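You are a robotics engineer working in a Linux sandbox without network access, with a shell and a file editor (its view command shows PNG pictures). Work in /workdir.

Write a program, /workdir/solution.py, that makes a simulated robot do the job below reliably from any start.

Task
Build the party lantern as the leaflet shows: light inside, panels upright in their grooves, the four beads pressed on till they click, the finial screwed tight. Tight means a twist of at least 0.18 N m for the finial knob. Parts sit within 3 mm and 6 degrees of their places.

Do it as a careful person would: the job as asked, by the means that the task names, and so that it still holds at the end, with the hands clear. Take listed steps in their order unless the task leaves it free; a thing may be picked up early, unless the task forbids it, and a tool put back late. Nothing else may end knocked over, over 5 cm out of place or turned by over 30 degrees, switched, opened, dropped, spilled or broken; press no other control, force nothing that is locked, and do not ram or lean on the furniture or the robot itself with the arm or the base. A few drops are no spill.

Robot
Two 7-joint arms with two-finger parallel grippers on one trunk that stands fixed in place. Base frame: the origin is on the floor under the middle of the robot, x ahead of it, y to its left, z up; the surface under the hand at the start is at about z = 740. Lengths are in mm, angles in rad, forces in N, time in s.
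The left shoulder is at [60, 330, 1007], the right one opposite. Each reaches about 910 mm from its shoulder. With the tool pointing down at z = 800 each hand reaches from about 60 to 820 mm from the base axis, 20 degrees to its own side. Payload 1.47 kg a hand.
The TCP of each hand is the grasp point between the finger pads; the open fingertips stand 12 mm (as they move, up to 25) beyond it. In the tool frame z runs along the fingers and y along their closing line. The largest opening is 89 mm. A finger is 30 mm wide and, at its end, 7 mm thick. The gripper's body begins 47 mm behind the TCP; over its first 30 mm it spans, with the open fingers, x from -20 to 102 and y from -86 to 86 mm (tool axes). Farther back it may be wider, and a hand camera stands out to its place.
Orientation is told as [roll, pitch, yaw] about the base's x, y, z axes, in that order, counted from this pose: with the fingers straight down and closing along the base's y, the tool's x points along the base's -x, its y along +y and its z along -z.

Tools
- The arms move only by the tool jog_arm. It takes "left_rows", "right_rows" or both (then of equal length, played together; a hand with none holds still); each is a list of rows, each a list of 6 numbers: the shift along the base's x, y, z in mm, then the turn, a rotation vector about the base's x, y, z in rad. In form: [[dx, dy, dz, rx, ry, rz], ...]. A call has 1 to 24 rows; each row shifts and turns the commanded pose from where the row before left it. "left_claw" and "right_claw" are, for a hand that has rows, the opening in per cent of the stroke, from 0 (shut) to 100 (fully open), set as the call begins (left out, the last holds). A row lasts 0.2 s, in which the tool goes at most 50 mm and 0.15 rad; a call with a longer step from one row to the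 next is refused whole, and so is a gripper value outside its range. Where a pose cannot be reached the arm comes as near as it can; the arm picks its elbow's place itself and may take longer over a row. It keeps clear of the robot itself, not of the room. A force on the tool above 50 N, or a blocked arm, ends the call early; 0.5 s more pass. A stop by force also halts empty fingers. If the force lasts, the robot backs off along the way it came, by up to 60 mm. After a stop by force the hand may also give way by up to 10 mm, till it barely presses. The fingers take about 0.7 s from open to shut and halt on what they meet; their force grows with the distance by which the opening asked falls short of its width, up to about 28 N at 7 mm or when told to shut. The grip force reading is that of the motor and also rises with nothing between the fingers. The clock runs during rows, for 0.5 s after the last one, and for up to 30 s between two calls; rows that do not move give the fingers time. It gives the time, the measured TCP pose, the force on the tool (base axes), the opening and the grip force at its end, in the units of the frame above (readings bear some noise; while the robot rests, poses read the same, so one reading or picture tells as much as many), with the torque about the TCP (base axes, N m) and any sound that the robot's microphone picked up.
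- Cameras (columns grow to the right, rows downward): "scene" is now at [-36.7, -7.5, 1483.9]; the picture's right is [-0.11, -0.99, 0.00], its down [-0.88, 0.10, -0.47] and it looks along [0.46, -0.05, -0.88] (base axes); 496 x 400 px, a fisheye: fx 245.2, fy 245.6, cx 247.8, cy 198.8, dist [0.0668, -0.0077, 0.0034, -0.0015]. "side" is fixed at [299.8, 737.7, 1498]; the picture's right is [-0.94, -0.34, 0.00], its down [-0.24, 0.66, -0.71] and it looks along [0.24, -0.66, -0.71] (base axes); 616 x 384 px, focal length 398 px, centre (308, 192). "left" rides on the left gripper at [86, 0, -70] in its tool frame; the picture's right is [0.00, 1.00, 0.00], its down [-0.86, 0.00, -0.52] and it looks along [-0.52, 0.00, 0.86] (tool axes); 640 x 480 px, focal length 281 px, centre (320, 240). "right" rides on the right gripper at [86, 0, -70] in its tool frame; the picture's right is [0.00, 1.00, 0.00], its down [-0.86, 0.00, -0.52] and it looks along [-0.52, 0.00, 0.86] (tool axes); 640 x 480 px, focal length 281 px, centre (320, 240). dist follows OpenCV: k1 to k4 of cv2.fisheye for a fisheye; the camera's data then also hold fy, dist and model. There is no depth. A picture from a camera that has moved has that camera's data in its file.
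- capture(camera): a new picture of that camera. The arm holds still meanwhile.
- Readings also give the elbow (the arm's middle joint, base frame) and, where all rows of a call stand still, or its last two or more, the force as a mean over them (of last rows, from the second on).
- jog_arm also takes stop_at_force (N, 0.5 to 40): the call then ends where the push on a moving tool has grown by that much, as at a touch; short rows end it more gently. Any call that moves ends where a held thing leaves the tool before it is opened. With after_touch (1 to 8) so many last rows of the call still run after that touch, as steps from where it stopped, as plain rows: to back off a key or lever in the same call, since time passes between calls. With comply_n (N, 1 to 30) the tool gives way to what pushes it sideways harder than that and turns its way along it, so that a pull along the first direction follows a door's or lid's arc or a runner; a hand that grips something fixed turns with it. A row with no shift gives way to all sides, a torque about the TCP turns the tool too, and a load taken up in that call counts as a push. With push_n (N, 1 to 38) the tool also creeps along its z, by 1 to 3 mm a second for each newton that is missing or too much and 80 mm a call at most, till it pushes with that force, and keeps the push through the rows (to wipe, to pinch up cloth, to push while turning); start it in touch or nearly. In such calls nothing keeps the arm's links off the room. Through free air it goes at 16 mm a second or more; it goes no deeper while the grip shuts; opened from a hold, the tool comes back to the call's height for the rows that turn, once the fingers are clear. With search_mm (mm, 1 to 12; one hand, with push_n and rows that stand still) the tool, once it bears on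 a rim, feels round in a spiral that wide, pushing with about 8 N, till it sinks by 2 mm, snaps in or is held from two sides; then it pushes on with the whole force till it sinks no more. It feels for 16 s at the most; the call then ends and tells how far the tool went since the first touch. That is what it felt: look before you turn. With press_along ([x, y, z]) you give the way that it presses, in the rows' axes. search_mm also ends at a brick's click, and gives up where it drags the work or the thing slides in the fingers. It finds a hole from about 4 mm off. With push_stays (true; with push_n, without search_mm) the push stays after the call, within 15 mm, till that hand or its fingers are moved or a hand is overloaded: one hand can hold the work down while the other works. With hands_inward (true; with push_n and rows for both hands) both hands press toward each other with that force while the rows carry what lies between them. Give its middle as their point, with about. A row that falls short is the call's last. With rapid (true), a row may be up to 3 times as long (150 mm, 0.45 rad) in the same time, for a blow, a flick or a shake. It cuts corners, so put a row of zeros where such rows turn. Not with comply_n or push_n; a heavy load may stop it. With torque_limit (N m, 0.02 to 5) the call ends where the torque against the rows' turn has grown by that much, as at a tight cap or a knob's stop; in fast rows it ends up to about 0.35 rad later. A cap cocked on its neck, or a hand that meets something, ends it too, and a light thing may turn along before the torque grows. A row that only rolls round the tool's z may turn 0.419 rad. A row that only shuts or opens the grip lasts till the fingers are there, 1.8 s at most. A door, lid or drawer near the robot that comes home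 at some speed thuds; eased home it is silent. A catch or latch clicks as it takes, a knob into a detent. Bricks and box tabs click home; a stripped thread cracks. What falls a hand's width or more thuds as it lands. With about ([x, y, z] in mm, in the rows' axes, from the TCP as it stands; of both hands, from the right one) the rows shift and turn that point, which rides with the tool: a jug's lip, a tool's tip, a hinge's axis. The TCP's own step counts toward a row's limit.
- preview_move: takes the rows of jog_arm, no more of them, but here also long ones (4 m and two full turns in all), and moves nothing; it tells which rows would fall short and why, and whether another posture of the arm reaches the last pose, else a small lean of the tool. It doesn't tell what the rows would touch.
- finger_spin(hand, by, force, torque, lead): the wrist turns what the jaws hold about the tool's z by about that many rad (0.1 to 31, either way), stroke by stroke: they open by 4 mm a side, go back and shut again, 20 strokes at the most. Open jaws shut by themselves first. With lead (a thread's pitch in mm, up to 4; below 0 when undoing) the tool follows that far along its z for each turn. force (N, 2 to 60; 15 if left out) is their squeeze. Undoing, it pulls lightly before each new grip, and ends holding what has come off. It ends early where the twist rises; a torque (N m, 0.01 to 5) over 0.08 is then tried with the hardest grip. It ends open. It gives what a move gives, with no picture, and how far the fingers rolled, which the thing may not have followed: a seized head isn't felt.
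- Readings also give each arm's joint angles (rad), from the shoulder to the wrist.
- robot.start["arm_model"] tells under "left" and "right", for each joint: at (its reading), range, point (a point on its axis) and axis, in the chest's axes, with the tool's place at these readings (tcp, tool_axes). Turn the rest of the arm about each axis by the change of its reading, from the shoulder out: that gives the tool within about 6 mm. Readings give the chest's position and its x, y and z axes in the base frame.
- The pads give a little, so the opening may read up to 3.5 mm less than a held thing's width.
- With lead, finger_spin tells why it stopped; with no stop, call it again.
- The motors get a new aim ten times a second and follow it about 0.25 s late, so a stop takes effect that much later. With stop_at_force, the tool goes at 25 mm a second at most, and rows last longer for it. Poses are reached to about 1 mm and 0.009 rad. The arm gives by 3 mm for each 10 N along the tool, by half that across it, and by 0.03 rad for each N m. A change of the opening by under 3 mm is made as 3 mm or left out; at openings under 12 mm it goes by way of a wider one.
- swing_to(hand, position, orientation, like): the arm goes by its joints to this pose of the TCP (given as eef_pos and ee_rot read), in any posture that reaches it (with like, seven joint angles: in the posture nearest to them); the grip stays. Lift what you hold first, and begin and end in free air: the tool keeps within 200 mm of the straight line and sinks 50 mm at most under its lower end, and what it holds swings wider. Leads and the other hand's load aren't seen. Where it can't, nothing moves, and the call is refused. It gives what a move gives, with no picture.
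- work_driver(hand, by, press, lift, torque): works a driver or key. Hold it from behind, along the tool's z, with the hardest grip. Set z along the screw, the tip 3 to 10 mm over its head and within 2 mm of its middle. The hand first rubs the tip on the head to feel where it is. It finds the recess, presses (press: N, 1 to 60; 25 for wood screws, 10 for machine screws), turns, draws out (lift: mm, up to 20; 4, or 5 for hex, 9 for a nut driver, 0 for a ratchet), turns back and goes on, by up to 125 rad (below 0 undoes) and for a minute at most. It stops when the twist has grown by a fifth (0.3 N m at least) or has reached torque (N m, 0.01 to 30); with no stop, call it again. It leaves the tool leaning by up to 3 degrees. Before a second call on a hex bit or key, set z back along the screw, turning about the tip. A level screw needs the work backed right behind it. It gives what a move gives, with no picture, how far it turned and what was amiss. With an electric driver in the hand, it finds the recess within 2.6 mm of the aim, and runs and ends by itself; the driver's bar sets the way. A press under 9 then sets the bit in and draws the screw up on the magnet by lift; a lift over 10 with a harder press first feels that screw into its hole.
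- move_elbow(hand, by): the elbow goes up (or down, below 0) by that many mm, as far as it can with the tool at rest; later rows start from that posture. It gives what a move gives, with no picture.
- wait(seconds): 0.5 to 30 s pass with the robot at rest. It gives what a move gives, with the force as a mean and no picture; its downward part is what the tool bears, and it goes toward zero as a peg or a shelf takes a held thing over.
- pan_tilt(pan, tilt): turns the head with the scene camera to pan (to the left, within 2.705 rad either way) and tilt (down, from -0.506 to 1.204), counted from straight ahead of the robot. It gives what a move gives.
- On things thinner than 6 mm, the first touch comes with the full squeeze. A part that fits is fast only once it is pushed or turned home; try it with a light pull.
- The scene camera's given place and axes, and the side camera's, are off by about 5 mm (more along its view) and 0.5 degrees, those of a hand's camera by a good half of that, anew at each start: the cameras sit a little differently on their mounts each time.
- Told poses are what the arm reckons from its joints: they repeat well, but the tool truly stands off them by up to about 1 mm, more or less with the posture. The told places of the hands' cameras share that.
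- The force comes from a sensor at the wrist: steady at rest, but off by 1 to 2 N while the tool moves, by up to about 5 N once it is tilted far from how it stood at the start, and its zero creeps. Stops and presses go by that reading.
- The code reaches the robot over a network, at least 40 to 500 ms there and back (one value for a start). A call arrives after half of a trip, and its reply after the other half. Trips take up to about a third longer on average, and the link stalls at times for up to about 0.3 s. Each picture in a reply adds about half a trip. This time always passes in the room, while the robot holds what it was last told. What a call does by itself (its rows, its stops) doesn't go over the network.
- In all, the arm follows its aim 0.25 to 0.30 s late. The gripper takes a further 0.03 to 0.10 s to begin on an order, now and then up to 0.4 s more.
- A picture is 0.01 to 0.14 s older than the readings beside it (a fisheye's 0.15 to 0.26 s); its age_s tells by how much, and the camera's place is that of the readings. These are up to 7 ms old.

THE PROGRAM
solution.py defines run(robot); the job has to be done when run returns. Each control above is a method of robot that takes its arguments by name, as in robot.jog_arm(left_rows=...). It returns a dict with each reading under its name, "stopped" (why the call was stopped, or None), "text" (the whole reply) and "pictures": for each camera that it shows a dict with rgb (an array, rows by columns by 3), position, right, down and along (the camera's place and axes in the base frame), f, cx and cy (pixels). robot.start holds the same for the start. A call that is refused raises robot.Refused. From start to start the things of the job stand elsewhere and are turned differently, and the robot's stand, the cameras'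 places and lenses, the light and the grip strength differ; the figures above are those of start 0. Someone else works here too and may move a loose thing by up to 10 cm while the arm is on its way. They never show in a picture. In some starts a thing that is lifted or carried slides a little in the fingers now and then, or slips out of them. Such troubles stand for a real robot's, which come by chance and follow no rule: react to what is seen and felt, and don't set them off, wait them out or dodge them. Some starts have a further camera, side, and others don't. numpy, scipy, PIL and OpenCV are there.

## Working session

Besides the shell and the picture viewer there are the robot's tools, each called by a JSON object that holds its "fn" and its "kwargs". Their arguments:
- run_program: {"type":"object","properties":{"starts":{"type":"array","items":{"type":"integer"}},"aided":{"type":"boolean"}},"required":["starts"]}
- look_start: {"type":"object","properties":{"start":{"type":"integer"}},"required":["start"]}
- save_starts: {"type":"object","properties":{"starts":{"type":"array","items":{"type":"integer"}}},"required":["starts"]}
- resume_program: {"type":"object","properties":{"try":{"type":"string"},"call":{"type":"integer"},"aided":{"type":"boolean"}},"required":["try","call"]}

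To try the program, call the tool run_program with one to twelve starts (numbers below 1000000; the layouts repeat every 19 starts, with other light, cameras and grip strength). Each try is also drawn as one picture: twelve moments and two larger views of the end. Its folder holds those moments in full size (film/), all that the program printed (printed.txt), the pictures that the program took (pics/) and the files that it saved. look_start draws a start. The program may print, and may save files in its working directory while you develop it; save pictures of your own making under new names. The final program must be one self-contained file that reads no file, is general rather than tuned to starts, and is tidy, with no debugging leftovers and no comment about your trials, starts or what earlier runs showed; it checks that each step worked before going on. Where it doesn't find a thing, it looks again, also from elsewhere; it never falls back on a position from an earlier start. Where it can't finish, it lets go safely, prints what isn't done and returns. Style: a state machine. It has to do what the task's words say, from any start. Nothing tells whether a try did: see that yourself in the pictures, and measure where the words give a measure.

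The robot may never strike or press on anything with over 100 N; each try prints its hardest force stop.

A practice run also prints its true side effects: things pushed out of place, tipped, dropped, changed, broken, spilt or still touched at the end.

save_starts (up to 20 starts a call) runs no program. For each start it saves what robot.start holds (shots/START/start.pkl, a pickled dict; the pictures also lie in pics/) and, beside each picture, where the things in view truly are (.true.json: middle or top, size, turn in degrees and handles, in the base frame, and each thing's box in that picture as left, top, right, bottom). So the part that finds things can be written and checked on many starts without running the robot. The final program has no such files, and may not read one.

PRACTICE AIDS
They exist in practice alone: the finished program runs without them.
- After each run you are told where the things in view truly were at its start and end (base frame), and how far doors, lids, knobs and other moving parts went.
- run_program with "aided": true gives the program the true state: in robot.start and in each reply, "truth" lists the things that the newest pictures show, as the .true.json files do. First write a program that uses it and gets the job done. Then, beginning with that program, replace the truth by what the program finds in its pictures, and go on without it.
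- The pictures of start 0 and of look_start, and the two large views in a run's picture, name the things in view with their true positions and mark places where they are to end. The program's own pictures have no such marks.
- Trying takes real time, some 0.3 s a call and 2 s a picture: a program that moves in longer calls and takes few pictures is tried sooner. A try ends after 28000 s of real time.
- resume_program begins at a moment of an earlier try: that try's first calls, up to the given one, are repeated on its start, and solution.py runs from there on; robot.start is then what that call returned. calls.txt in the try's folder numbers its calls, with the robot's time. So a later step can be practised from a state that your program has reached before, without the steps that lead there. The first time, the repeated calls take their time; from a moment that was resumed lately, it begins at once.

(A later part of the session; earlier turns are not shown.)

```bash
cd /workdir && cat src/d_picture.py
```

```text
# ------------------------------------------------------------------ pictures

def tones_of(rgb):
    """How well each colour fits each of TONES, from 0 to 1, along a new first axis."""
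    red, green, blue = (rgb[..., k] + 6.0 for k in range(3))
    a, b = np.log(red / green), np.log(green / blue)
    pale = ramp(a + b, 0.56, 0.4) * ramp(a, -0.15, -0.05)
    lacquer = ramp(a, 0.6, 0.9) * ramp(a - b, 0.2, 0.5)
    return np.stack([
        lacquer,
        ramp(a, 0.0, -0.3),
        ramp(b, 0.62, 0.92) * ramp(a, 0.85, 0.62),
        ramp(a - b, 0.04, 0.2) * ramp(a, 1.0, 0.75) * ramp(a, 0.15, 0.28) * ramp(green, 150, 120),
        pale * ramp(green, 85, 125),
        pale * ramp(green, 40, 60) * ramp(green, 235, 210),
        ramp(red, 125, 85) * ramp(np.abs(a) + np.abs(b), 0.6, 0.35),
        np.maximum(lacquer, ramp(red, 130, 170) * ramp(a - b, -0.02, 0.06))])


class Picture:
    """A hand camera's picture with the tool's pose and the fingers' opening at that moment."""

    def __init__(self, shot, tool, mount, opening):
        self.rgb = np.asarray(shot["rgb"], np.float32)
        self.focal = float(shot["f"])
        self.centre = np.array([shot["cx"], shot["cy"]], float) - 0.5
        self.size = np.array(self.rgb.shape[1::-1])
        self.tool, self.mount, self.opening = tool, mount, opening
        self._tones = None

    @property
    def camera(self):
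        return self.tool @ self.mount

    @property
    def tones(self):
        """The maps of TONES, each widened by a pixel."""
        if self._tones is None:
            maps = tones_of(cv2.GaussianBlur(self.rgb, (0, 0), 0.9))
            self._tones = np.array([cv2.dilate(m, np.ones((3, 3))) for m in maps], np.float16)
        return self._tones

    def pixels(self, local):
        """The pixels of points given in the camera's frame."""
        return self.centre + self.focal * local[..., :2] / np.maximum(local[..., 2:], 1.0)

    def shows(self, pixels, margin=3):
        return ((pixels >= margin) & (pixels <= self.size - 1 - margin)).all(-1)

    def hand(self):
        """The parts of the hand that are in the camera's view."""
        return hand_bodies(self.tool, self.opening)[:4]


def visible_edges(picture, shape, at, others):
    """The edge samples of the shape that the picture should show, with pixels and outward normals."""
    to_camera = inverse(picture.camera) @ at
    eye = inverse(to_camera)[:3, 3]
    edges = shape.edges
    view = eye - edges[:, :3]
    view /= np.linalg.norm(view, axis=1, keepdims=True)
    first, second = (view * edges[:, 6:9]).sum(1), (view * edges[:, 9:12]).sum(1)
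    rim = edges[:, 13] > 0
    edges = edges[np.where(rim, first > 0.15, first * second < 0)]
    rim = edges[:, 13:] > 0
    local = apply(to_camera, edges[:, :3])
    pixels = picture.pixels(local)
    outward = np.where(rim, edges[:, 9:12], edges[:, 6:9] + edges[:, 9:12])
    tangents = picture.pixels(apply(to_camera, edges[:, :3] + 0.1 * edges[:, 3:6])) - pixels
    lengths = np.linalg.norm(tangents, axis=1)
    normals = tangents[:, ::-1] * (1, -1) / (lengths[:, None] + 1e-9)
    side = picture.pixels(apply(to_camera, edges[:, :3] + 0.1 * outward)) - pixels
    normals *= np.sign((normals * side).sum(1))[:, None]
    good = picture.shows(pixels) & (local[:, 2] > 20) & (lengths * local[:, 2] > 0.02 * picture.focal)
    lifted = edges[:, :3] + 0.3 * np.where(rim, edges[:, 6:9], outward)
    good[good] = ~shape.hides(eye, lifted[good])
    for other, there in others:
        if good.any():
            to_other = inverse(there) @ at
            good[good] = ~other.hides(apply(to_other, eye), apply(to_other, edges[good, :3]))
    chosen = np.flatnonzero(good)
    cells = np.round(pixels[chosen] / 2).astype(int) @ (1, 4096)
    chosen = chosen[np.unique(cells, return_index=True)[1]]
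    return edges[chosen], pixels[chosen], normals[chosen]


def find_edges(picture, edges, pixels, normals, reach):
    """Seeks each edge along its normal; gives how far off it lies and how clear it is (0 to 1)."""
    steps = np.arange(-reach - 3, reach + 3.1, 0.5)
    profile = 0
    for side in (-1.0, 0.0, 1.0):
        spots = (pixels[:, None] + steps[None, :, None] * normals[:, None]
                 + side * (normals[:, ::-1] * (1, -1))[:, None]).astype(np.float32)
        profile = profile + cv2.remap(picture.rgb, spots[..., 0], spots[..., 1], cv2.INTER_LINEAR,
                                      borderMode=cv2.BORDER_REPLICATE) / 3
    rows, count = np.arange(len(edges)), len(steps) - 10
    tone = tones_of(profile)[edges[:, 12].astype(int), rows]

    def mean(values, shifts):
        return sum(values[:, 5 + k:5 + k + count] for k in shifts) / len(shifts)

    inside, outside = mean(tone, (-2, -3, -4, -5)), mean(tone, (2, 3, 4, 5))
    before, after = mean(profile, (-1, -2)), mean(profile, (1, 2))
    slope = np.linalg.norm((after - before) * (0.55, 0.75, 0.37), axis=2)
    contrast = np.linalg.norm(np.log((after + 12) / (before + 12)), axis=2)
    clear = (0.15 + 0.85 * inside) * contrast / (contrast + 0.25) * (0.55 + 0.45 * (inside - outside))
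    peak = np.zeros_like(slope, bool)
    peak[:, 1:-1] = (slope[:, 1:-1] >= slope[:, :-2]) & (slope[:, 1:-1] > slope[:, 2:])
    places = steps[5:5 + count]
    best = (clear * peak * np.exp(-0.5 * (places / reach) ** 2)).argmax(1).clip(1, count - 2)
    left, top, right = (slope[rows, best + k] for k in (-1, 0, 1))
    fine = 0.25 * (left - right) / np.minimum(left - 2 * top + right, -1e-6)
    return places[best] + fine.clip(-0.25, 0.25), (clear * peak)[rows, best]


class Match:
    """The edges of one shape as they were found in one picture."""

    def __init__(self, picture, shape, at, others, reach):
        edges, pixels, self.normals = visible_edges(picture, shape, at, others)
        self.picture, self.points = picture, edges[:, :3]
        self.off, clear = np.zeros((2, 0))
        if len(edges):
            self.off, clear = find_edges(picture, edges, pixels, self.normals, reach)
        self.found = pixels + self.off[:, None] * self.normals
        self.weights = ramp(clear, 0.04, 0.3)

    def misses(self, to_camera):
        return ((self.picture.pixels(apply(to_camera, self.points)) - self.found) * self.normals).sum(1)


def solve(misses, weights, start, spread, scale, rounds=3):
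    """Robust least squares for parameters that are expected within spread of zero."""
    values = np.array(start, float)
    probes = np.diag(np.minimum(spread, 1.0) * 1e-3)
    for _ in range(rounds):
        now = misses(values)
        slopes = np.array([(misses(values + p) - now) / p.sum() for p in probes]).T * spread
        firm = weights / (1 + (now / scale) ** 2)
        normal = slopes.T @ (slopes * firm[:, None]) + np.eye(len(values))
        values = values - spread * np.linalg.solve(normal, slopes.T @ (firm * now) + values / spread)
    return values


def support_of(misses, weights):
    """The share of the edge samples that were found where they belong."""
    return float((ramp(np.abs(misses), 1.4, 0.5) * ramp(weights, 0, 0.3)).sum() / (len(misses) + 3))


class Fit:
    """A shape's pose fitted to pictures.

    spread tells how far each of its three shifts and three turns (in axes, about its
    middle) may be from the guess; others are the bodies that may hide it.
    """

    def __init__(self, shape, guess, pictures, spread, others=(), axes=np.eye(3), reaches=(8, 5, 3, 2)):
        spread = np.r_[spread, 0.2]         # the last: how much too large things look, in pixels
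        values = np.zeros(7)
        start, back = guess @ pose(shape.middle), pose(-shape.middle)
        views = [inverse(picture.camera) for picture in pictures]

        def placed(v):
            return nudged(start, v, axes) @ back

        def misses(v):
            at = placed(v)
            return np.concatenate([m.misses(view @ at) for m, view in zip(matches, views)]) + v[6]

        for reach in reaches:
            matches = [Match(p, shape, placed(values), [*others, *p.hand()], reach) for p in pictures]
            weights = np.concatenate([m.weights for m in matches])
            values = solve(misses, weights, values, spread, 0.3 * reach)
        self.pose, self.count = placed(values), len(weights)
        self.support = support_of(misses(values), weights)
        level = np.concatenate([np.abs(m.normals[:, 1]) > 0.6 for m in matches])
        self.level_support = support_of(misses(values)[level], 0.3 * weights[level])   # clear edges across the picture


def calibrate(pictures, base):
    """Fits the camera's mount to the open fingers and to views of the base from several sides.

    The pictures get the new mount.  Gives the base's pose and the least support of any picture.
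    """
    told = pictures[0].mount
    spread = np.array([4, 4, 6, 0.008, 0.008, 0.008, 6, 6, 0.7, 0.001, 0.001, 0.05, 0.2])
    values = np.zeros(len(spread))
    sights = [(picture, BASE.shape, None) for picture in pictures]
    sights += [(picture, FINGER, at) for picture in pictures for at in finger_poses(picture.tool, picture.opening)]

    def adopt(v):
        for picture in pictures:
            picture.mount = nudged(told, v, told[:3, :3])
        return [nudged(base, v[6:]) if at is None else at for _, _, at in sights]

    def misses(v):
        return [m.misses(inverse(m.picture.camera) @ at) + v[12] for m, at in zip(matches, adopt(v))]

    for used, reaches in ((sights[:len(pictures)], (18, 14, 10, 6, 4)), (sights, (9, 7, 5, 4, 3, 2, 2))):
        for reach in reaches:
            matches = [Match(picture, shape, at, [] if shape is FINGER else picture.hand(), reach)
                       for (picture, shape, _), at in zip(used, adopt(values))]
            weights = np.concatenate([m.weights for m in matches])
            values = solve(lambda v: np.concatenate(misses(v)), weights, values, spread, 0.3 * reach, 2)
    supports = [support_of(miss, m.weights) for miss, m in zip(misses(values), matches)]
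    return nudged(base, values[6:]), min(supports[:len(pictures)] + [np.mean(supports[len(pictures):])])


def outlines(picture, to_camera, shape):
    """The outline in the picture, the depth and the tone of each of the shape's solids."""
    solids = [(apply(to_camera, hull), tone) for hull, tone in zip(shape.hulls, shape.tones)]
    return [(cv2.convexHull(picture.pixels(local).round().astype(np.int32)), float(local[:, 2].mean()), tone)
            for local, tone in solids if local[:, 2].min() > 5]


class Evidence:
    """What pictures say for a kind of thing at a place, leaving out what known bodies explain."""

    def __init__(self, pictures, bodies):
        self.views = [(p, inverse(p.camera), *self.cover(p, [*bodies, *p.hand()])) for p in pictures]

    @staticmethod
    def cover(picture, bodies):
        """For each pixel, the depth and the tone of the nearest known solid."""
        depth = np.full(picture.rgb.shape[:2], np.inf, np.float32)
        tones = np.full(picture.rgb.shape[:2], -1, np.int16)
        to_camera = inverse(picture.camera)
        solids = [solid for shape, at in bodies for solid in outlines(picture, to_camera @ at, shape)]
        for outline, distance, tone in sorted(solids, key=lambda solid: -solid[1]):
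            for layer, value in ((depth, distance), (tones, TONES.index(tone))):
                cv2.fillConvexPoly(layer, outline, value)
                cv2.polylines(layer, [outline], True, value, 3)
        return depth, tones

    def scores(self, signs, spots):
        """For each spot, how well the marks show around it (up to 1), and in how many views."""
        tones, weights = signs[:, 3].astype(int), signs[:, 4]
        shown, seen = np.zeros((2, len(spots), len(signs)), np.float32)
        for picture, to_camera, depth, covering in self.views:
            local = apply(to_camera, spots)[:, None] + signs[:, :3] @ to_camera[:3, :3].T
            pixels = picture.pixels(local)
            valid = picture.shows(pixels) & (local[..., 2] > 30) & (local[..., 2] < 620)
            u, v = np.moveaxis((pixels * valid[..., None]).round().astype(int), -1, 0)
            valid &= (depth[v, u] > local[..., 2]) & (covering[v, u] != tones)
            shown += picture.tones[tones, v, u] * valid
            seen += valid
        own, foreign = np.maximum(weights, 0), np.minimum(weights, 0)
        score = shown @ own / (seen @ own + 0.15 * own.sum())
        score += shown @ foreign / (seen @ (weights < 0) + 1)
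        return score, seen @ own / own.sum()

    def score(self, kind, at):
        signs = np.c_[kind.marks[:, :3] @ at[:3, :3].T, kind.marks[:, 3:]]
        score, views = self.scores(signs, at[None, :3, 3])
        return float(score[0]), float(views[0])

    def search(self, kind, spots, least=0.4, most=6):
        """Rough poses of the kind resting on some of the spots, the likeliest first."""
        found = []
        for rest, headings in kind.rests:
            signs = np.c_[apply(rest, kind.marks[:, :3]), kind.marks[:, 3:]]
            core = self.scores(signs[(signs[:, 4] > 0) & (np.hypot(*signs[:, :2].T) <= kind.core)], spots)[0]
            likely = spots[np.argsort(-core)[:min(1500, int((core > 0.3).sum()))]]
            table = np.array([self.scores(np.c_[signs[:, :3] @ turn(Z * yaw).T, signs[:, 3:]], likely)[0]
                              for yaw in headings])
            found += [(table[k, i], upright(likely[i], headings[k]) @ rest, likely[i])
                      for i, k in enumerate(table.argmax(0)) if table[k, i] > least]
        best = []
        for score, at, spot in sorted(found, key=lambda item: -item[0]):
            if len(best) < most and all(np.linalg.norm(spot - other) > 14 for _, other in best):
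                best.append((at, spot))
        return [at for at, _ in best]


class Patches:
    """The patch of gold around a point in each picture, leaving out what known bodies explain."""

    def __init__(self, evidence, point):
        self.views, gold = [], TONES.index("gold")
        for picture, to_camera, depth, covering in evidence.views:
            local = apply(to_camera, point)
            centre, reach = picture.pixels(local), 44 * picture.focal / max(local[2], 30)
            if 30 < local[2] < 480 and picture.shows(centre, reach / 2):
                low = np.maximum(centre - reach, 0).astype(np.int32)
                crop = np.s_[low[1]:int(centre[1] + reach), low[0]:int(centre[0] + reach)]
                free = (depth[crop] > local[2]) & (covering[crop] != gold)
                labels = cv2.connectedComponents(np.uint8((picture.tones[gold][crop] > 0.5) & free))[1]
                near = np.hypot(*(np.indices(free.shape).T - (centre - low)[::-1]).T) < reach / 5
                patch = np.isin(labels, labels[near & (labels > 0)])
                if patch.any():
                    self.views.append((picture, to_camera, low, free, patch))

    def compare(self, shape, at):
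        """How alike the shape's outlines and the patches are (0 to 1), and the shift that centres it on them."""
        likeness, slopes, misses = [], [np.diag([0.05, 0.05, 0.3])], [np.zeros(3)]
        for picture, to_camera, low, free, patch in self.views:
            drawn = np.zeros(free.shape, np.uint8)
            for outline, _, _ in outlines(picture, to_camera @ at, shape):
                cv2.fillConvexPoly(drawn, outline - low, 1)
            drawn = (drawn > 0) & free
            likeness.append((drawn & patch).sum() / (drawn | patch).sum())
            if drawn.any():
                local = apply(to_camera @ at, shape.middle)
                miss = (np.argwhere(patch).mean(0) - np.argwhere(drawn).mean(0))[::-1] * local[2] / picture.focal
                firm = likeness[-1] + 0.1
                slopes.append(firm * (to_camera[:2, :3] - np.outer(local[:2] / local[2], to_camera[2, :3])))
                misses.append(firm * miss)
        return np.mean(likeness or [0.0]), np.linalg.lstsq(np.vstack(slopes), np.concatenate(misses), rcond=None)[0]

    def centred(self, shape, at):
        for _ in range(2):
            at = shifted(at, self.compare(shape, at)[1])
        return at
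```

```bash
cd /workdir && cat src/e_arm.py src/f_scene.py
```

```text
# ------------------------------------------------------------------ the arms

class Trouble(Exception):
    """Something did not go as planned."""


def camera_of(shot):
    left, _, right = np.linalg.svd(np.c_[shot["right"], shot["down"], shot["along"]])
    return pose(shot["position"], left @ right)


def lean_of(tool):
    """The turn that takes straight down to the tool's z."""
    return rotation_onto(-Z, tool[:3, 2])


class Arm:
    """One arm with its gripper and camera.  tool is the measured pose and aim the commanded one."""

    WRIST, OFFSET, UPPER, LOWER = 247.0, 76.0, 298.0, 351.0     # lengths of its links
    FOLDED, SPAN = 145.0, 644.0                                 # from the shoulder to the forearm's end
    EASY = (0.05, -0.72, -0.44, 2.23, -0.28, 1.58)              # its joints when parked, but for the last
    PACE, SPIN = 45.0, 0.14                                     # the longest row
    GRAIN = np.array([0.55] * 3 + [0.006] * 3)                  # how nearly a pose can be reached

    def __init__(self, robot, side):
        self.robot, self.side, self.sign = robot, side, 1 if side == "left" else -1
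        self.shoulder = np.array([60.0, 330.0 * self.sign, 1007.0])
        self.load, self.clicked = [], False     # load: the held shape, with its pose in the tool's frame
        self.mount = MOUNT
        told = camera_of(robot.start["pictures"][side]) @ inverse(MOUNT)
        self.offset = told[:3, 3] - robot.start[f"{side}_eef_pos"]      # from the readings to the camera's places
        self.read(robot.start)
        self.aim = self.tool

    def read(self, reply):
        axes = Rotation.from_euler("xyz", reply[f"{self.side}_ee_rot"]).as_matrix() @ DOWN
        self.tool = pose(reply[f"{self.side}_eef_pos"] + self.offset, axes)
        self.opening = float(reply[f"{self.side}_opening"])
        self.force = np.array(reply[f"{self.side}_wrist_force"], float)
        self.torque = np.array(reply[f"{self.side}_ft_torque"], float)
        first, *_, last = self.sign * np.array(reply[f"{self.side}_joint angles"])
        self.twist = last + wrap(self.twist_of(self.tool) - last)
        self.wound = abs(first + self.bearing(self.tool)) > 1.6     # the shoulder creeps round from move to move
        self.stopped, self.text = reply.get("stopped"), reply.get("text", "")
        self.listen(reply)

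    def listen(self, reply):
        self.clicked |= any(sound in str(reply.get("heard")) for sound in ("snap", "click"))

    def picture(self, shot):
        return Picture(shot, camera_of(shot) @ inverse(MOUNT), self.mount, self.opening)

    def look(self):
        reply = self.robot.capture(camera=self.side)
        picture = self.picture(reply["pictures"][self.side])
        self.listen(reply)
        self.offset = self.offset + 0.2 * np.clip(picture.tool[:3, 3] - self.tool[:3, 3], -0.5, 0.5)
        self.tool = picture.tool
        return picture

    # ---- what the arm can reach

    def pivot(self, tool):
        """Where the forearm ends, counted from the shoulder."""
        axis = tool[:3, 2]
        wrist = tool[:3, 3] - self.WRIST * axis - self.shoulder
        return wrist - self.OFFSET * unit(wrist - (wrist @ axis) * axis)

    def span(self, tool):
        return float(np.linalg.norm(self.pivot(tool)))

    def forearm(self, tool):
        """The forearm's pose, with the elbow up."""
        pivot = self.pivot(tool)
        span = np.linalg.norm(pivot)
        bend = math.acos(np.clip((span ** 2 + self.LOWER ** 2 - self.UPPER ** 2) / (2 * span * self.LOWER), -1, 1))
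        along = turn(unit(np.cross(-pivot, Z)) * bend) @ -pivot
        return pose(self.shoulder + pivot, turn(rotation_onto(Z, along)))

    def bearing(self, tool):
        x, y, _ = tool[:3, 3] - self.WRIST * tool[:3, 2] - self.shoulder
        return math.atan2(y, x)

    def twist_of(self, tool):
        """The roll of the wrist, 0 with the camera away from the shoulder; it ends short of a half turn."""
        return wrap(yaw_of(tool[:3, :3] @ DOWN) - self.bearing(tool) - HALF)

    def posed(self, position, twist, lean=np.zeros(3)):
        yaw = twist + HALF + self.bearing(pose(position, turn(lean) @ DOWN))
        return pose(position, turn(lean) @ turn(Z * yaw) @ DOWN)

    def parking(self):
        """A pose out of the way."""
        return self.posed(np.array([300.0, 500.0 * self.sign, 1090.0]), np.clip(self.twist, -2, 2))

    def within_reach(self, tool):
        """The pose, drawn in toward the shoulder as far as need be."""
        for _ in range(100):
            if self.span(tool) <= self.SPAN:
                break
            tool = shifted(tool, -4 * heading(self.bearing(tool)))
        return tool

    def strain(self, tool):
        """How awkward a pose is; infinite if it is out of reach."""
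        span, twist = self.span(tool), self.twist_of(tool)
        if not self.FOLDED < span <= self.SPAN:
            return math.inf
        return float(2 * ramp(span, 590, self.SPAN) ** 2 + 2 * ramp(span, 220, 100) + 4 * ramp(abs(twist), 2.0, 3.0)
                     + 0.15 * abs(twist - self.twist) + 3 * np.linalg.norm(lean_of(tool))
                     + 8 * ramp(-self.sign * tool[1, 3], 80, 480))

    def sweep(self, start, goal, twist, count=None):
        """Poses from start, where the wrist has this twist, to goal, without rolling through its stop."""
        first = np.r_[start[:3, 3], twist + wrap(self.twist_of(start) - twist), lean_of(start)]
        change = np.r_[goal[:3, 3], self.twist_of(goal), lean_of(goal)] - first
        if count is None:
            roll = change[3] + wrap(self.bearing(goal) - self.bearing(start))
            angle = np.linalg.norm(np.r_[roll, change[4:]])
            count = math.ceil(max(np.linalg.norm(change[:3]) / self.PACE, angle / self.SPIN, 0.9) * 1.1)
        return [self.posed(v[:3], v[3], v[4:]) for v in first + np.arange(1, count + 1)[:, None] / count * change]

    def can_follow(self, way):
        rows = [step_between(a, b).tolist() for a, b in zip([self.aim, *way], way)]
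        return "fall short" not in self.robot.preview_move(**{f"{self.side}_rows": rows})["text"]

    # ---- moving

    def jog(self, rows, opening=None, **options):
        if opening is not None:
            options[f"{self.side}_claw"] = min(100.0, 100.0 * opening / STROKE)
        self.read(self.robot.jog_arm(**{f"{self.side}_rows": [list(map(float, row)) for row in rows]}, **options))
        for row in rows:
            self.aim = nudged(self.aim, row)
        off = step_between(self.aim, self.tool)
        self.aim = nudged(self.aim, off * (np.abs(off) > 3 * self.GRAIN))
        if self.stopped or "push_n" in options:
            self.aim = self.tool

    def follow(self, way, opening=None, **options):
        """Takes the tool through the poses; a repeated pose is a pause.  Gives whether it was stopped."""
        rows = []
        for a, b in zip([self.aim, *way], way):
            step = step_between(a, b)
            count = math.ceil(max(np.linalg.norm(step[:3]) / 49, np.linalg.norm(step[3:]) / 0.148, 0.9))
            rows += [step / count] * count
        for first in range(0, len(rows), 24):
            self.jog(rows[first:first + 24], opening, **options)
            if self.stopped:
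                return True
        return False

    def move(self, way, opening=None):
        """Follows a way through free air and makes sure of its last pose."""
        for part in (way, way[-1:]):
            if self.follow(part, opening):
                raise Trouble(f"the {self.side} arm was stopped: {self.stopped}")
            distance, angle = gap_between(self.tool, way[-1])
            if distance < 2.5 and angle < 0.02:
                return
        if distance > 6 or angle > 0.06:
            raise Trouble(f"the {self.side} arm fell short of its pose")

    def swing_to_parking(self):
        """Goes to the parking pose by the joints, which undoes what they have crept."""
        goal = self.parking()
        self.read(self.robot.swing_to(hand=self.side, position=goal[:3, 3].tolist(),
                                      orientation=[0.0, 0.0, float(yaw_of(goal[:3, :3] @ DOWN))],
                                      like=[*self.EASY, float(self.sign * self.twist_of(goal) + 0.33)]))
        self.aim = self.tool

    def settle(self, held, goal, slack):
        """Trims the tool's pose till the held part is at the goal."""
        for _ in range(4):
            error = step_between(self.tool @ held, goal)
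            error *= np.abs(error) > self.GRAIN * (1, 1, 3, 1, 1, 1) * slack
            if not error.any():
                return
            self.follow([nudged(self.aim @ held, error) @ inverse(held)])

    def lower(self, depth, force, careful=()):
        """Goes straight down till it touches, slowly at the end and around the careful depths."""
        depths, done = [], 0.0
        while done < depth:
            ahead = min(d - done for d in (*careful, depth) if d + 4 > done)
            done = min(depth, done + np.clip(ahead - 6, 2, 40))
            depths.append(done)
        return self.follow([raised(self.aim, -d) for d in depths], stop_at_force=force)

    def press(self, force, seconds, **options):
        """Pushes straight down with this force."""
        self.jog(np.zeros((round(seconds / 0.2), 6)), push_n=force, press_along=[0, 0, -1], **options)

    def set_fingers(self, opening):
        self.jog(np.zeros((1, 6)), opening)

    def spin(self, angle, **options):
        reply = self.robot.finger_spin(hand=self.side, by=angle, **options)
        self.read(reply)
        self.rolled = reply["fingers rolled"]
        self.aim = self.tool


# ------------------------------------------------------------------ the scene

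Sighting = namedtuple("Sighting", "colour kind fit")


class Thing:
    """A loose part; it is sure once its height and tilt are known well enough to take it."""

    def __init__(self, kind, at, sure):
        self.kind, self.pose, self.sure = kind, at, sure

    @property
    def middle(self):
        return apply(self.pose, self.kind.shape.middle)


def grid(centre, radius, step=4.0):
    """Level points around a centre, at the mat's height."""
    offsets = np.mgrid[-radius:radius + 1:step, -radius:radius + 1:step].reshape(2, -1).T
    offsets = offsets[np.hypot(*offsets.T) <= radius]
    return np.c_[offsets + centre[:2], np.full(len(offsets), MAT)]


class Scene:
    """Where the lantern, the loose parts and the things around them are."""

    SEEN, FOUND = 0.42, 0.5         # the support that confirms a known thing, and a new one

    def __init__(self):
        self.base, self.mat = upright((500, 0, MAT)), None
        self.built, self.lantern = [], BASE.shape
        self.fixtures, self.loose = [], []

    def bodies(self, without=None):
        return ([(self.lantern, self.base), *self.fixtures]
                + [(thing.kind.shape, thing.pose) for thing in self.loose if thing is not without])

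    def missing(self, kind):
        return kind.count > sum(item.kind is kind for item in self.built + self.loose)

    def add_to_lantern(self, step):
        self.built.append(step)
        self.lantern = joined([(BASE.shape, np.eye(4))] + [(kind.shape, place) for kind, place in self.built])

    # ---- the ground

    def beyond_mat(self, points):
        """How far the points lie outside the mat's outline; below 0 inside."""
        if self.mat is None:
            return np.full(len(points), -np.inf)
        over = np.abs(apply(inverse(self.mat), points)[:, :2] - MAT_MIDDLE) - MAT_HALF + MAT_CORNER
        return np.linalg.norm(np.maximum(over, 0), axis=1) + np.minimum(over.max(1), 0) - MAT_CORNER

    def ground(self, points, margin=0.0):
        return np.where(self.beyond_mat(points) < margin, MAT, TABLE)

    def headroom(self, shape, at, margin=0.0):
        points = apply(at, shape.wire)
        return float((points[:, 2] - self.ground(points, margin)).min())

    def spots(self, centre, radius):
        """Points on the mat and the table around a centre."""
        spots = grid(centre, radius)
        spots[:, 2] = self.ground(spots)
        return spots[self.beyond_mat(spots) < 220]

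    def at_rest(self, kind, at):
        """The nearest pose in which the part stands or lies level on the ground."""
        middle, ups = apply(at, kind.shape.middle), []
        for rest, _ in kind.rests:
            for twin in kind.twins(at) if kind.period else [kind.twins(at)[0]]:
                ups.append((rotation_onto(twin[:3, :3] @ rest[2, :3], Z), twin))
        lean, twin = min(ups, key=lambda item: np.linalg.norm(item[0]))
        at = pose(middle, turn(lean) @ twin[:3, :3]) @ pose(-kind.shape.middle)
        return raised(at, self.ground(middle[None])[0] - apply(at, kind.shape.corners)[:, 2].min())

    def stands_on_mat(self, kind, at):
        return (tilt_of(at) < 0.01 and abs(at[2, 3] - MAT) < 1.5
                and self.beyond_mat(apply(at, kind.shape.corners)).max() < 0)

    def has_room(self, shape, at):
        """Whether no known body takes up this place."""
        inner = apply(at, [centre for centre, _ in shape.balls])
        return all(clearance(shape, at, other, there, 1.0) > -3 and other.distance(apply(inverse(there), inner), 1.0) > 0
                   for other, there in self.bodies())

    # ---- finding and following things

    def fit_resting(self, kind, guess, pictures, others):
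        """Fits a loose part, level on the ground unless the pictures speak against that."""
        free = Fit(kind.shape, guess, pictures, [5, 5, 4, 0.2, 0.2, 0.2], others)
        if 0.3 < free.support < 0.75:
            free = Fit(kind.shape, free.pose, pictures, [5, 5, 4, 0.2, 0.2, 0.2], others)
        level = max((Fit(kind.shape, self.at_rest(kind, at), pictures, [4, 4, 0.3, 0.002, 0.002, 0.2], others)
                     for at in (guess, free.pose)), key=lambda fit: fit.support)
        free.support -= 0.06 + 0.1 * max(0.0, -0.7 - self.headroom(kind.shape, free.pose))
        if level.support < free.support:
            return free
        level.pose = self.at_rest(kind, level.pose)
        return level

    def identify(self, kind, guess, pictures, others, evidence):
        """The best fit near a guess, with how well the colours agree with it and its kind."""
        if kind not in KNOBS:
            fit = self.fit_resting(kind, guess, pictures, others)
            return Sighting(evidence.score(kind, fit.pose)[0], kind, fit)
        middle = apply(guess, kind.shape.middle)
        patches = Patches(evidence, middle)
        guesses = [(knob, patches.centred(knob.shape, at)) for knob in KNOBS for at in knob.ways_to_lie(middle)]
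        guesses.sort(key=lambda item: -patches.compare(item[0].shape, item[1])[0])
        fits = [(knob, self.fit_resting(knob, at, pictures, others)) for knob, at in [(kind, guess), *guesses[:4]]]
        return max((Sighting(patches.compare(knob.shape, fit.pose)[0], knob, fit) for knob, fit in fits),
                   key=lambda seen: seen.colour + seen.fit.support)

    def sightings(self, kind, pictures, spots, thing=None):
        """Parts of the kind on the spots, and where the thing was last, the surest first."""
        others = self.bodies(thing)
        evidence = Evidence(pictures, others)
        guesses = evidence.search(kind, spots, 0.35, 2 if thing else kind.count + 4) + ([thing.pose] if thing else [])
        found = [self.identify(kind, guess, pictures, others, evidence) for guess in guesses]
        for g, s in zip(guesses, found): note("candidate", s.kind.name, g, s.fit.pose, s.fit.support, s.fit.count, s.colour)  #dev
        return sorted((seen for seen in found if seen.fit.support > self.SEEN and seen.colour > 0.35
                       and seen.fit.count > 20), key=lambda seen: -seen.fit.support - 0.5 * seen.colour)

    def find(self, kinds, pictures, spots):
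        """Adds missing parts that the pictures show."""
        for sought in kinds:
            for _, kind, fit in self.sightings(sought, pictures, spots) if self.missing(sought) else ():
                if fit.support > self.FOUND and self.missing(kind) and self.has_room(kind.shape, fit.pose):
                    sure = fit.support > 0.65 and self.stands_on_mat(kind, fit.pose)
                    self.loose.append(Thing(kind, fit.pose, sure))
                    note("found", kind.name, fit.pose, fit.support)  #dev

    def find_lantern(self, pictures, radius, held=()):
        """Seeks the lantern around its last place by the widest part on its top."""
        kind, place = [(BASE, np.eye(4)), *(step for step in self.built if step.kind in (FRAME, LARGE_ROOF))][-1]
        others, spots = [*self.bodies()[1:], *held], grid(self.base[:3, 3], radius) + place[:3, 3]
        fits = [Fit(self.lantern, BASE.nearest(at @ inverse(place), self.base), pictures,
                    [8, 8, 4, 0.01, 0.01, 0.1], others, reaches=(12, 8, 5, 3, 2))
                for at in Evidence(pictures, others).search(kind, spots, 0.2, 4)]
        note("find lantern", *[item for fit in fits for item in (fit.pose, fit.support)])  #dev
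        best = max(fits, key=lambda fit: fit.support, default=None)
        if best is None or best.support < self.FOUND:
            return False
        self.base = upright((*best.pose[:2, 3], MAT), yaw_of(best.pose))
        return True

    def find_store(self, pictures):
        """Finds the rows of posts and panels, which also tell where the mat lies."""
        others = self.bodies()
        spots = grid(self.base[:3, 3], 420, 6.0)
        fits = [Fit(STORE.shape, guess, pictures, [6, 6, 0.5, 0.002, 0.002, 0.04], others)
                for guess in Evidence(pictures, others).search(STORE, spots, most=3)]
        note("store", *[item for fit in fits for item in (fit.pose, fit.support)])  #dev
        best = max(fits, key=lambda fit: fit.support, default=None)
        if best is None or best.support < 0.35:
            return False
        self.mat = upright((*best.pose[:2, 3], MAT), yaw_of(best.pose))
        self.fixtures += [(HOLDERS[kind], self.mat @ place) for kind, place in STORED]
        self.loose += [Thing(kind, self.mat @ place, True) for kind, place in STORED]
        return True

    def find_leaflet(self, pictures):
        spots = grid(self.base[:3, 3], 480, 8.0) + Z * (TABLE - MAT)
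        for at in Evidence(pictures, self.bodies()).search(LEAFLET, spots, 0.55, 1):
            self.fixtures.append((LEAFLET.shape, at))
            note("leaflet", at)  #dev

    def track(self, thing, picture):
        """Follows a loose part into a new picture; gives whether it is still about there."""
        fit = Fit(thing.kind.shape, thing.pose, [picture], [3, 3, 0.4, 0.001, 0.001, 0.1], self.bodies(thing))
        note("track", thing.kind.name, fit.pose, fit.support, fit.count, "moved", apart(fit.pose, thing.pose))  #dev
        if fit.support > self.SEEN:
            thing.pose = raised(fit.pose, thing.pose[2, 3] - fit.pose[2, 3])
        return fit.support > self.SEEN

    def fit_held(self, shape, held, touch, picture):
        """Fits a part in the fingers; it may have slid down there, or swung about the point of touch."""
        tool, others, pivot = picture.tool, self.bodies(), picture.tool @ pose(Z * touch)

        def fitted(slide, swing, spread):
            guess = raised(pivot, -slide) @ pose(axes=turn(Y * swing)) @ inverse(pivot) @ tool @ held
            return Fit(shape, guess, [picture], spread, others, tool[:3, :3], (7, 4, 3, 2))

        best = fitted(0, 0, [1.0, 0.4, 1.0, 0.004, 1e-4, 0.004])
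        note("held", inverse(tool) @ best.pose, best.support, best.level_support, best.count)  #dev
        if best.level_support < 0.62:
            slid = max((fitted(slide, 0, [0.3, 0.4, 2.0, 0.004, 1e-4, 0.004]) for slide in np.arange(-5, 29, 2.5)),
                       key=lambda fit: fit.level_support)
            if slid.level_support > max(0.5, best.level_support + 0.2):
                best = slid
                note("slid", inverse(tool) @ best.pose, best.support, best.level_support, best.count)  #dev
        if best.level_support < 0.55:
            swung = max((fitted(slide, swing, [4, 0.6, 4, 0.03, 0.15, 0.02])
                         for slide in (0, 7, 14) for swing in (0, -0.2, 0.2, -0.4, 0.4)),
                        key=lambda fit: fit.level_support + fit.support)
            if swung.level_support > max(0.62, best.level_support + 0.25) and swung.support > best.support + 0.05:
                best = swung
                note("swung", inverse(tool) @ best.pose, best.support, best.level_support, best.count)  #dev
        return best

    def track_lantern(self, pictures, held=()):
        guess = upright((*self.base[:2, 3], MAT), yaw_of(self.base))
        fit = Fit(self.lantern, guess, pictures, [2, 2, 0.6, 0.002, 0.002, 0.02], [*self.bodies()[1:], *held],
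                  reaches=(6, 4, 3, 2))
        note("lantern", fit.pose, fit.support, fit.count)  #dev
        if fit.support > self.SEEN:
            self.base = fit.pose
        return fit.support > self.SEEN


class Obstacles:
    """Bodies to keep clear of."""

    def __init__(self, bodies):
        self.bodies = bodies
        corners = [apply(at, shape.corners) for shape, at in bodies]
        self.lows, self.highs = np.array([c.min(0) for c in corners]), np.array([c.max(0) for c in corners])

    def room(self, bodies, limit):
        """How near the bodies come to any obstacle, up to limit."""
        least = limit
        for shape, at in bodies:
            corners = apply(at, shape.corners)
            near = ((self.lows < corners.max(0) + limit) & (self.highs > corners.min(0) - limit)).all(1)
            for index in np.flatnonzero(near):
                least = min(least, clearance(shape, at, *self.bodies[index], limit))
        return least
```

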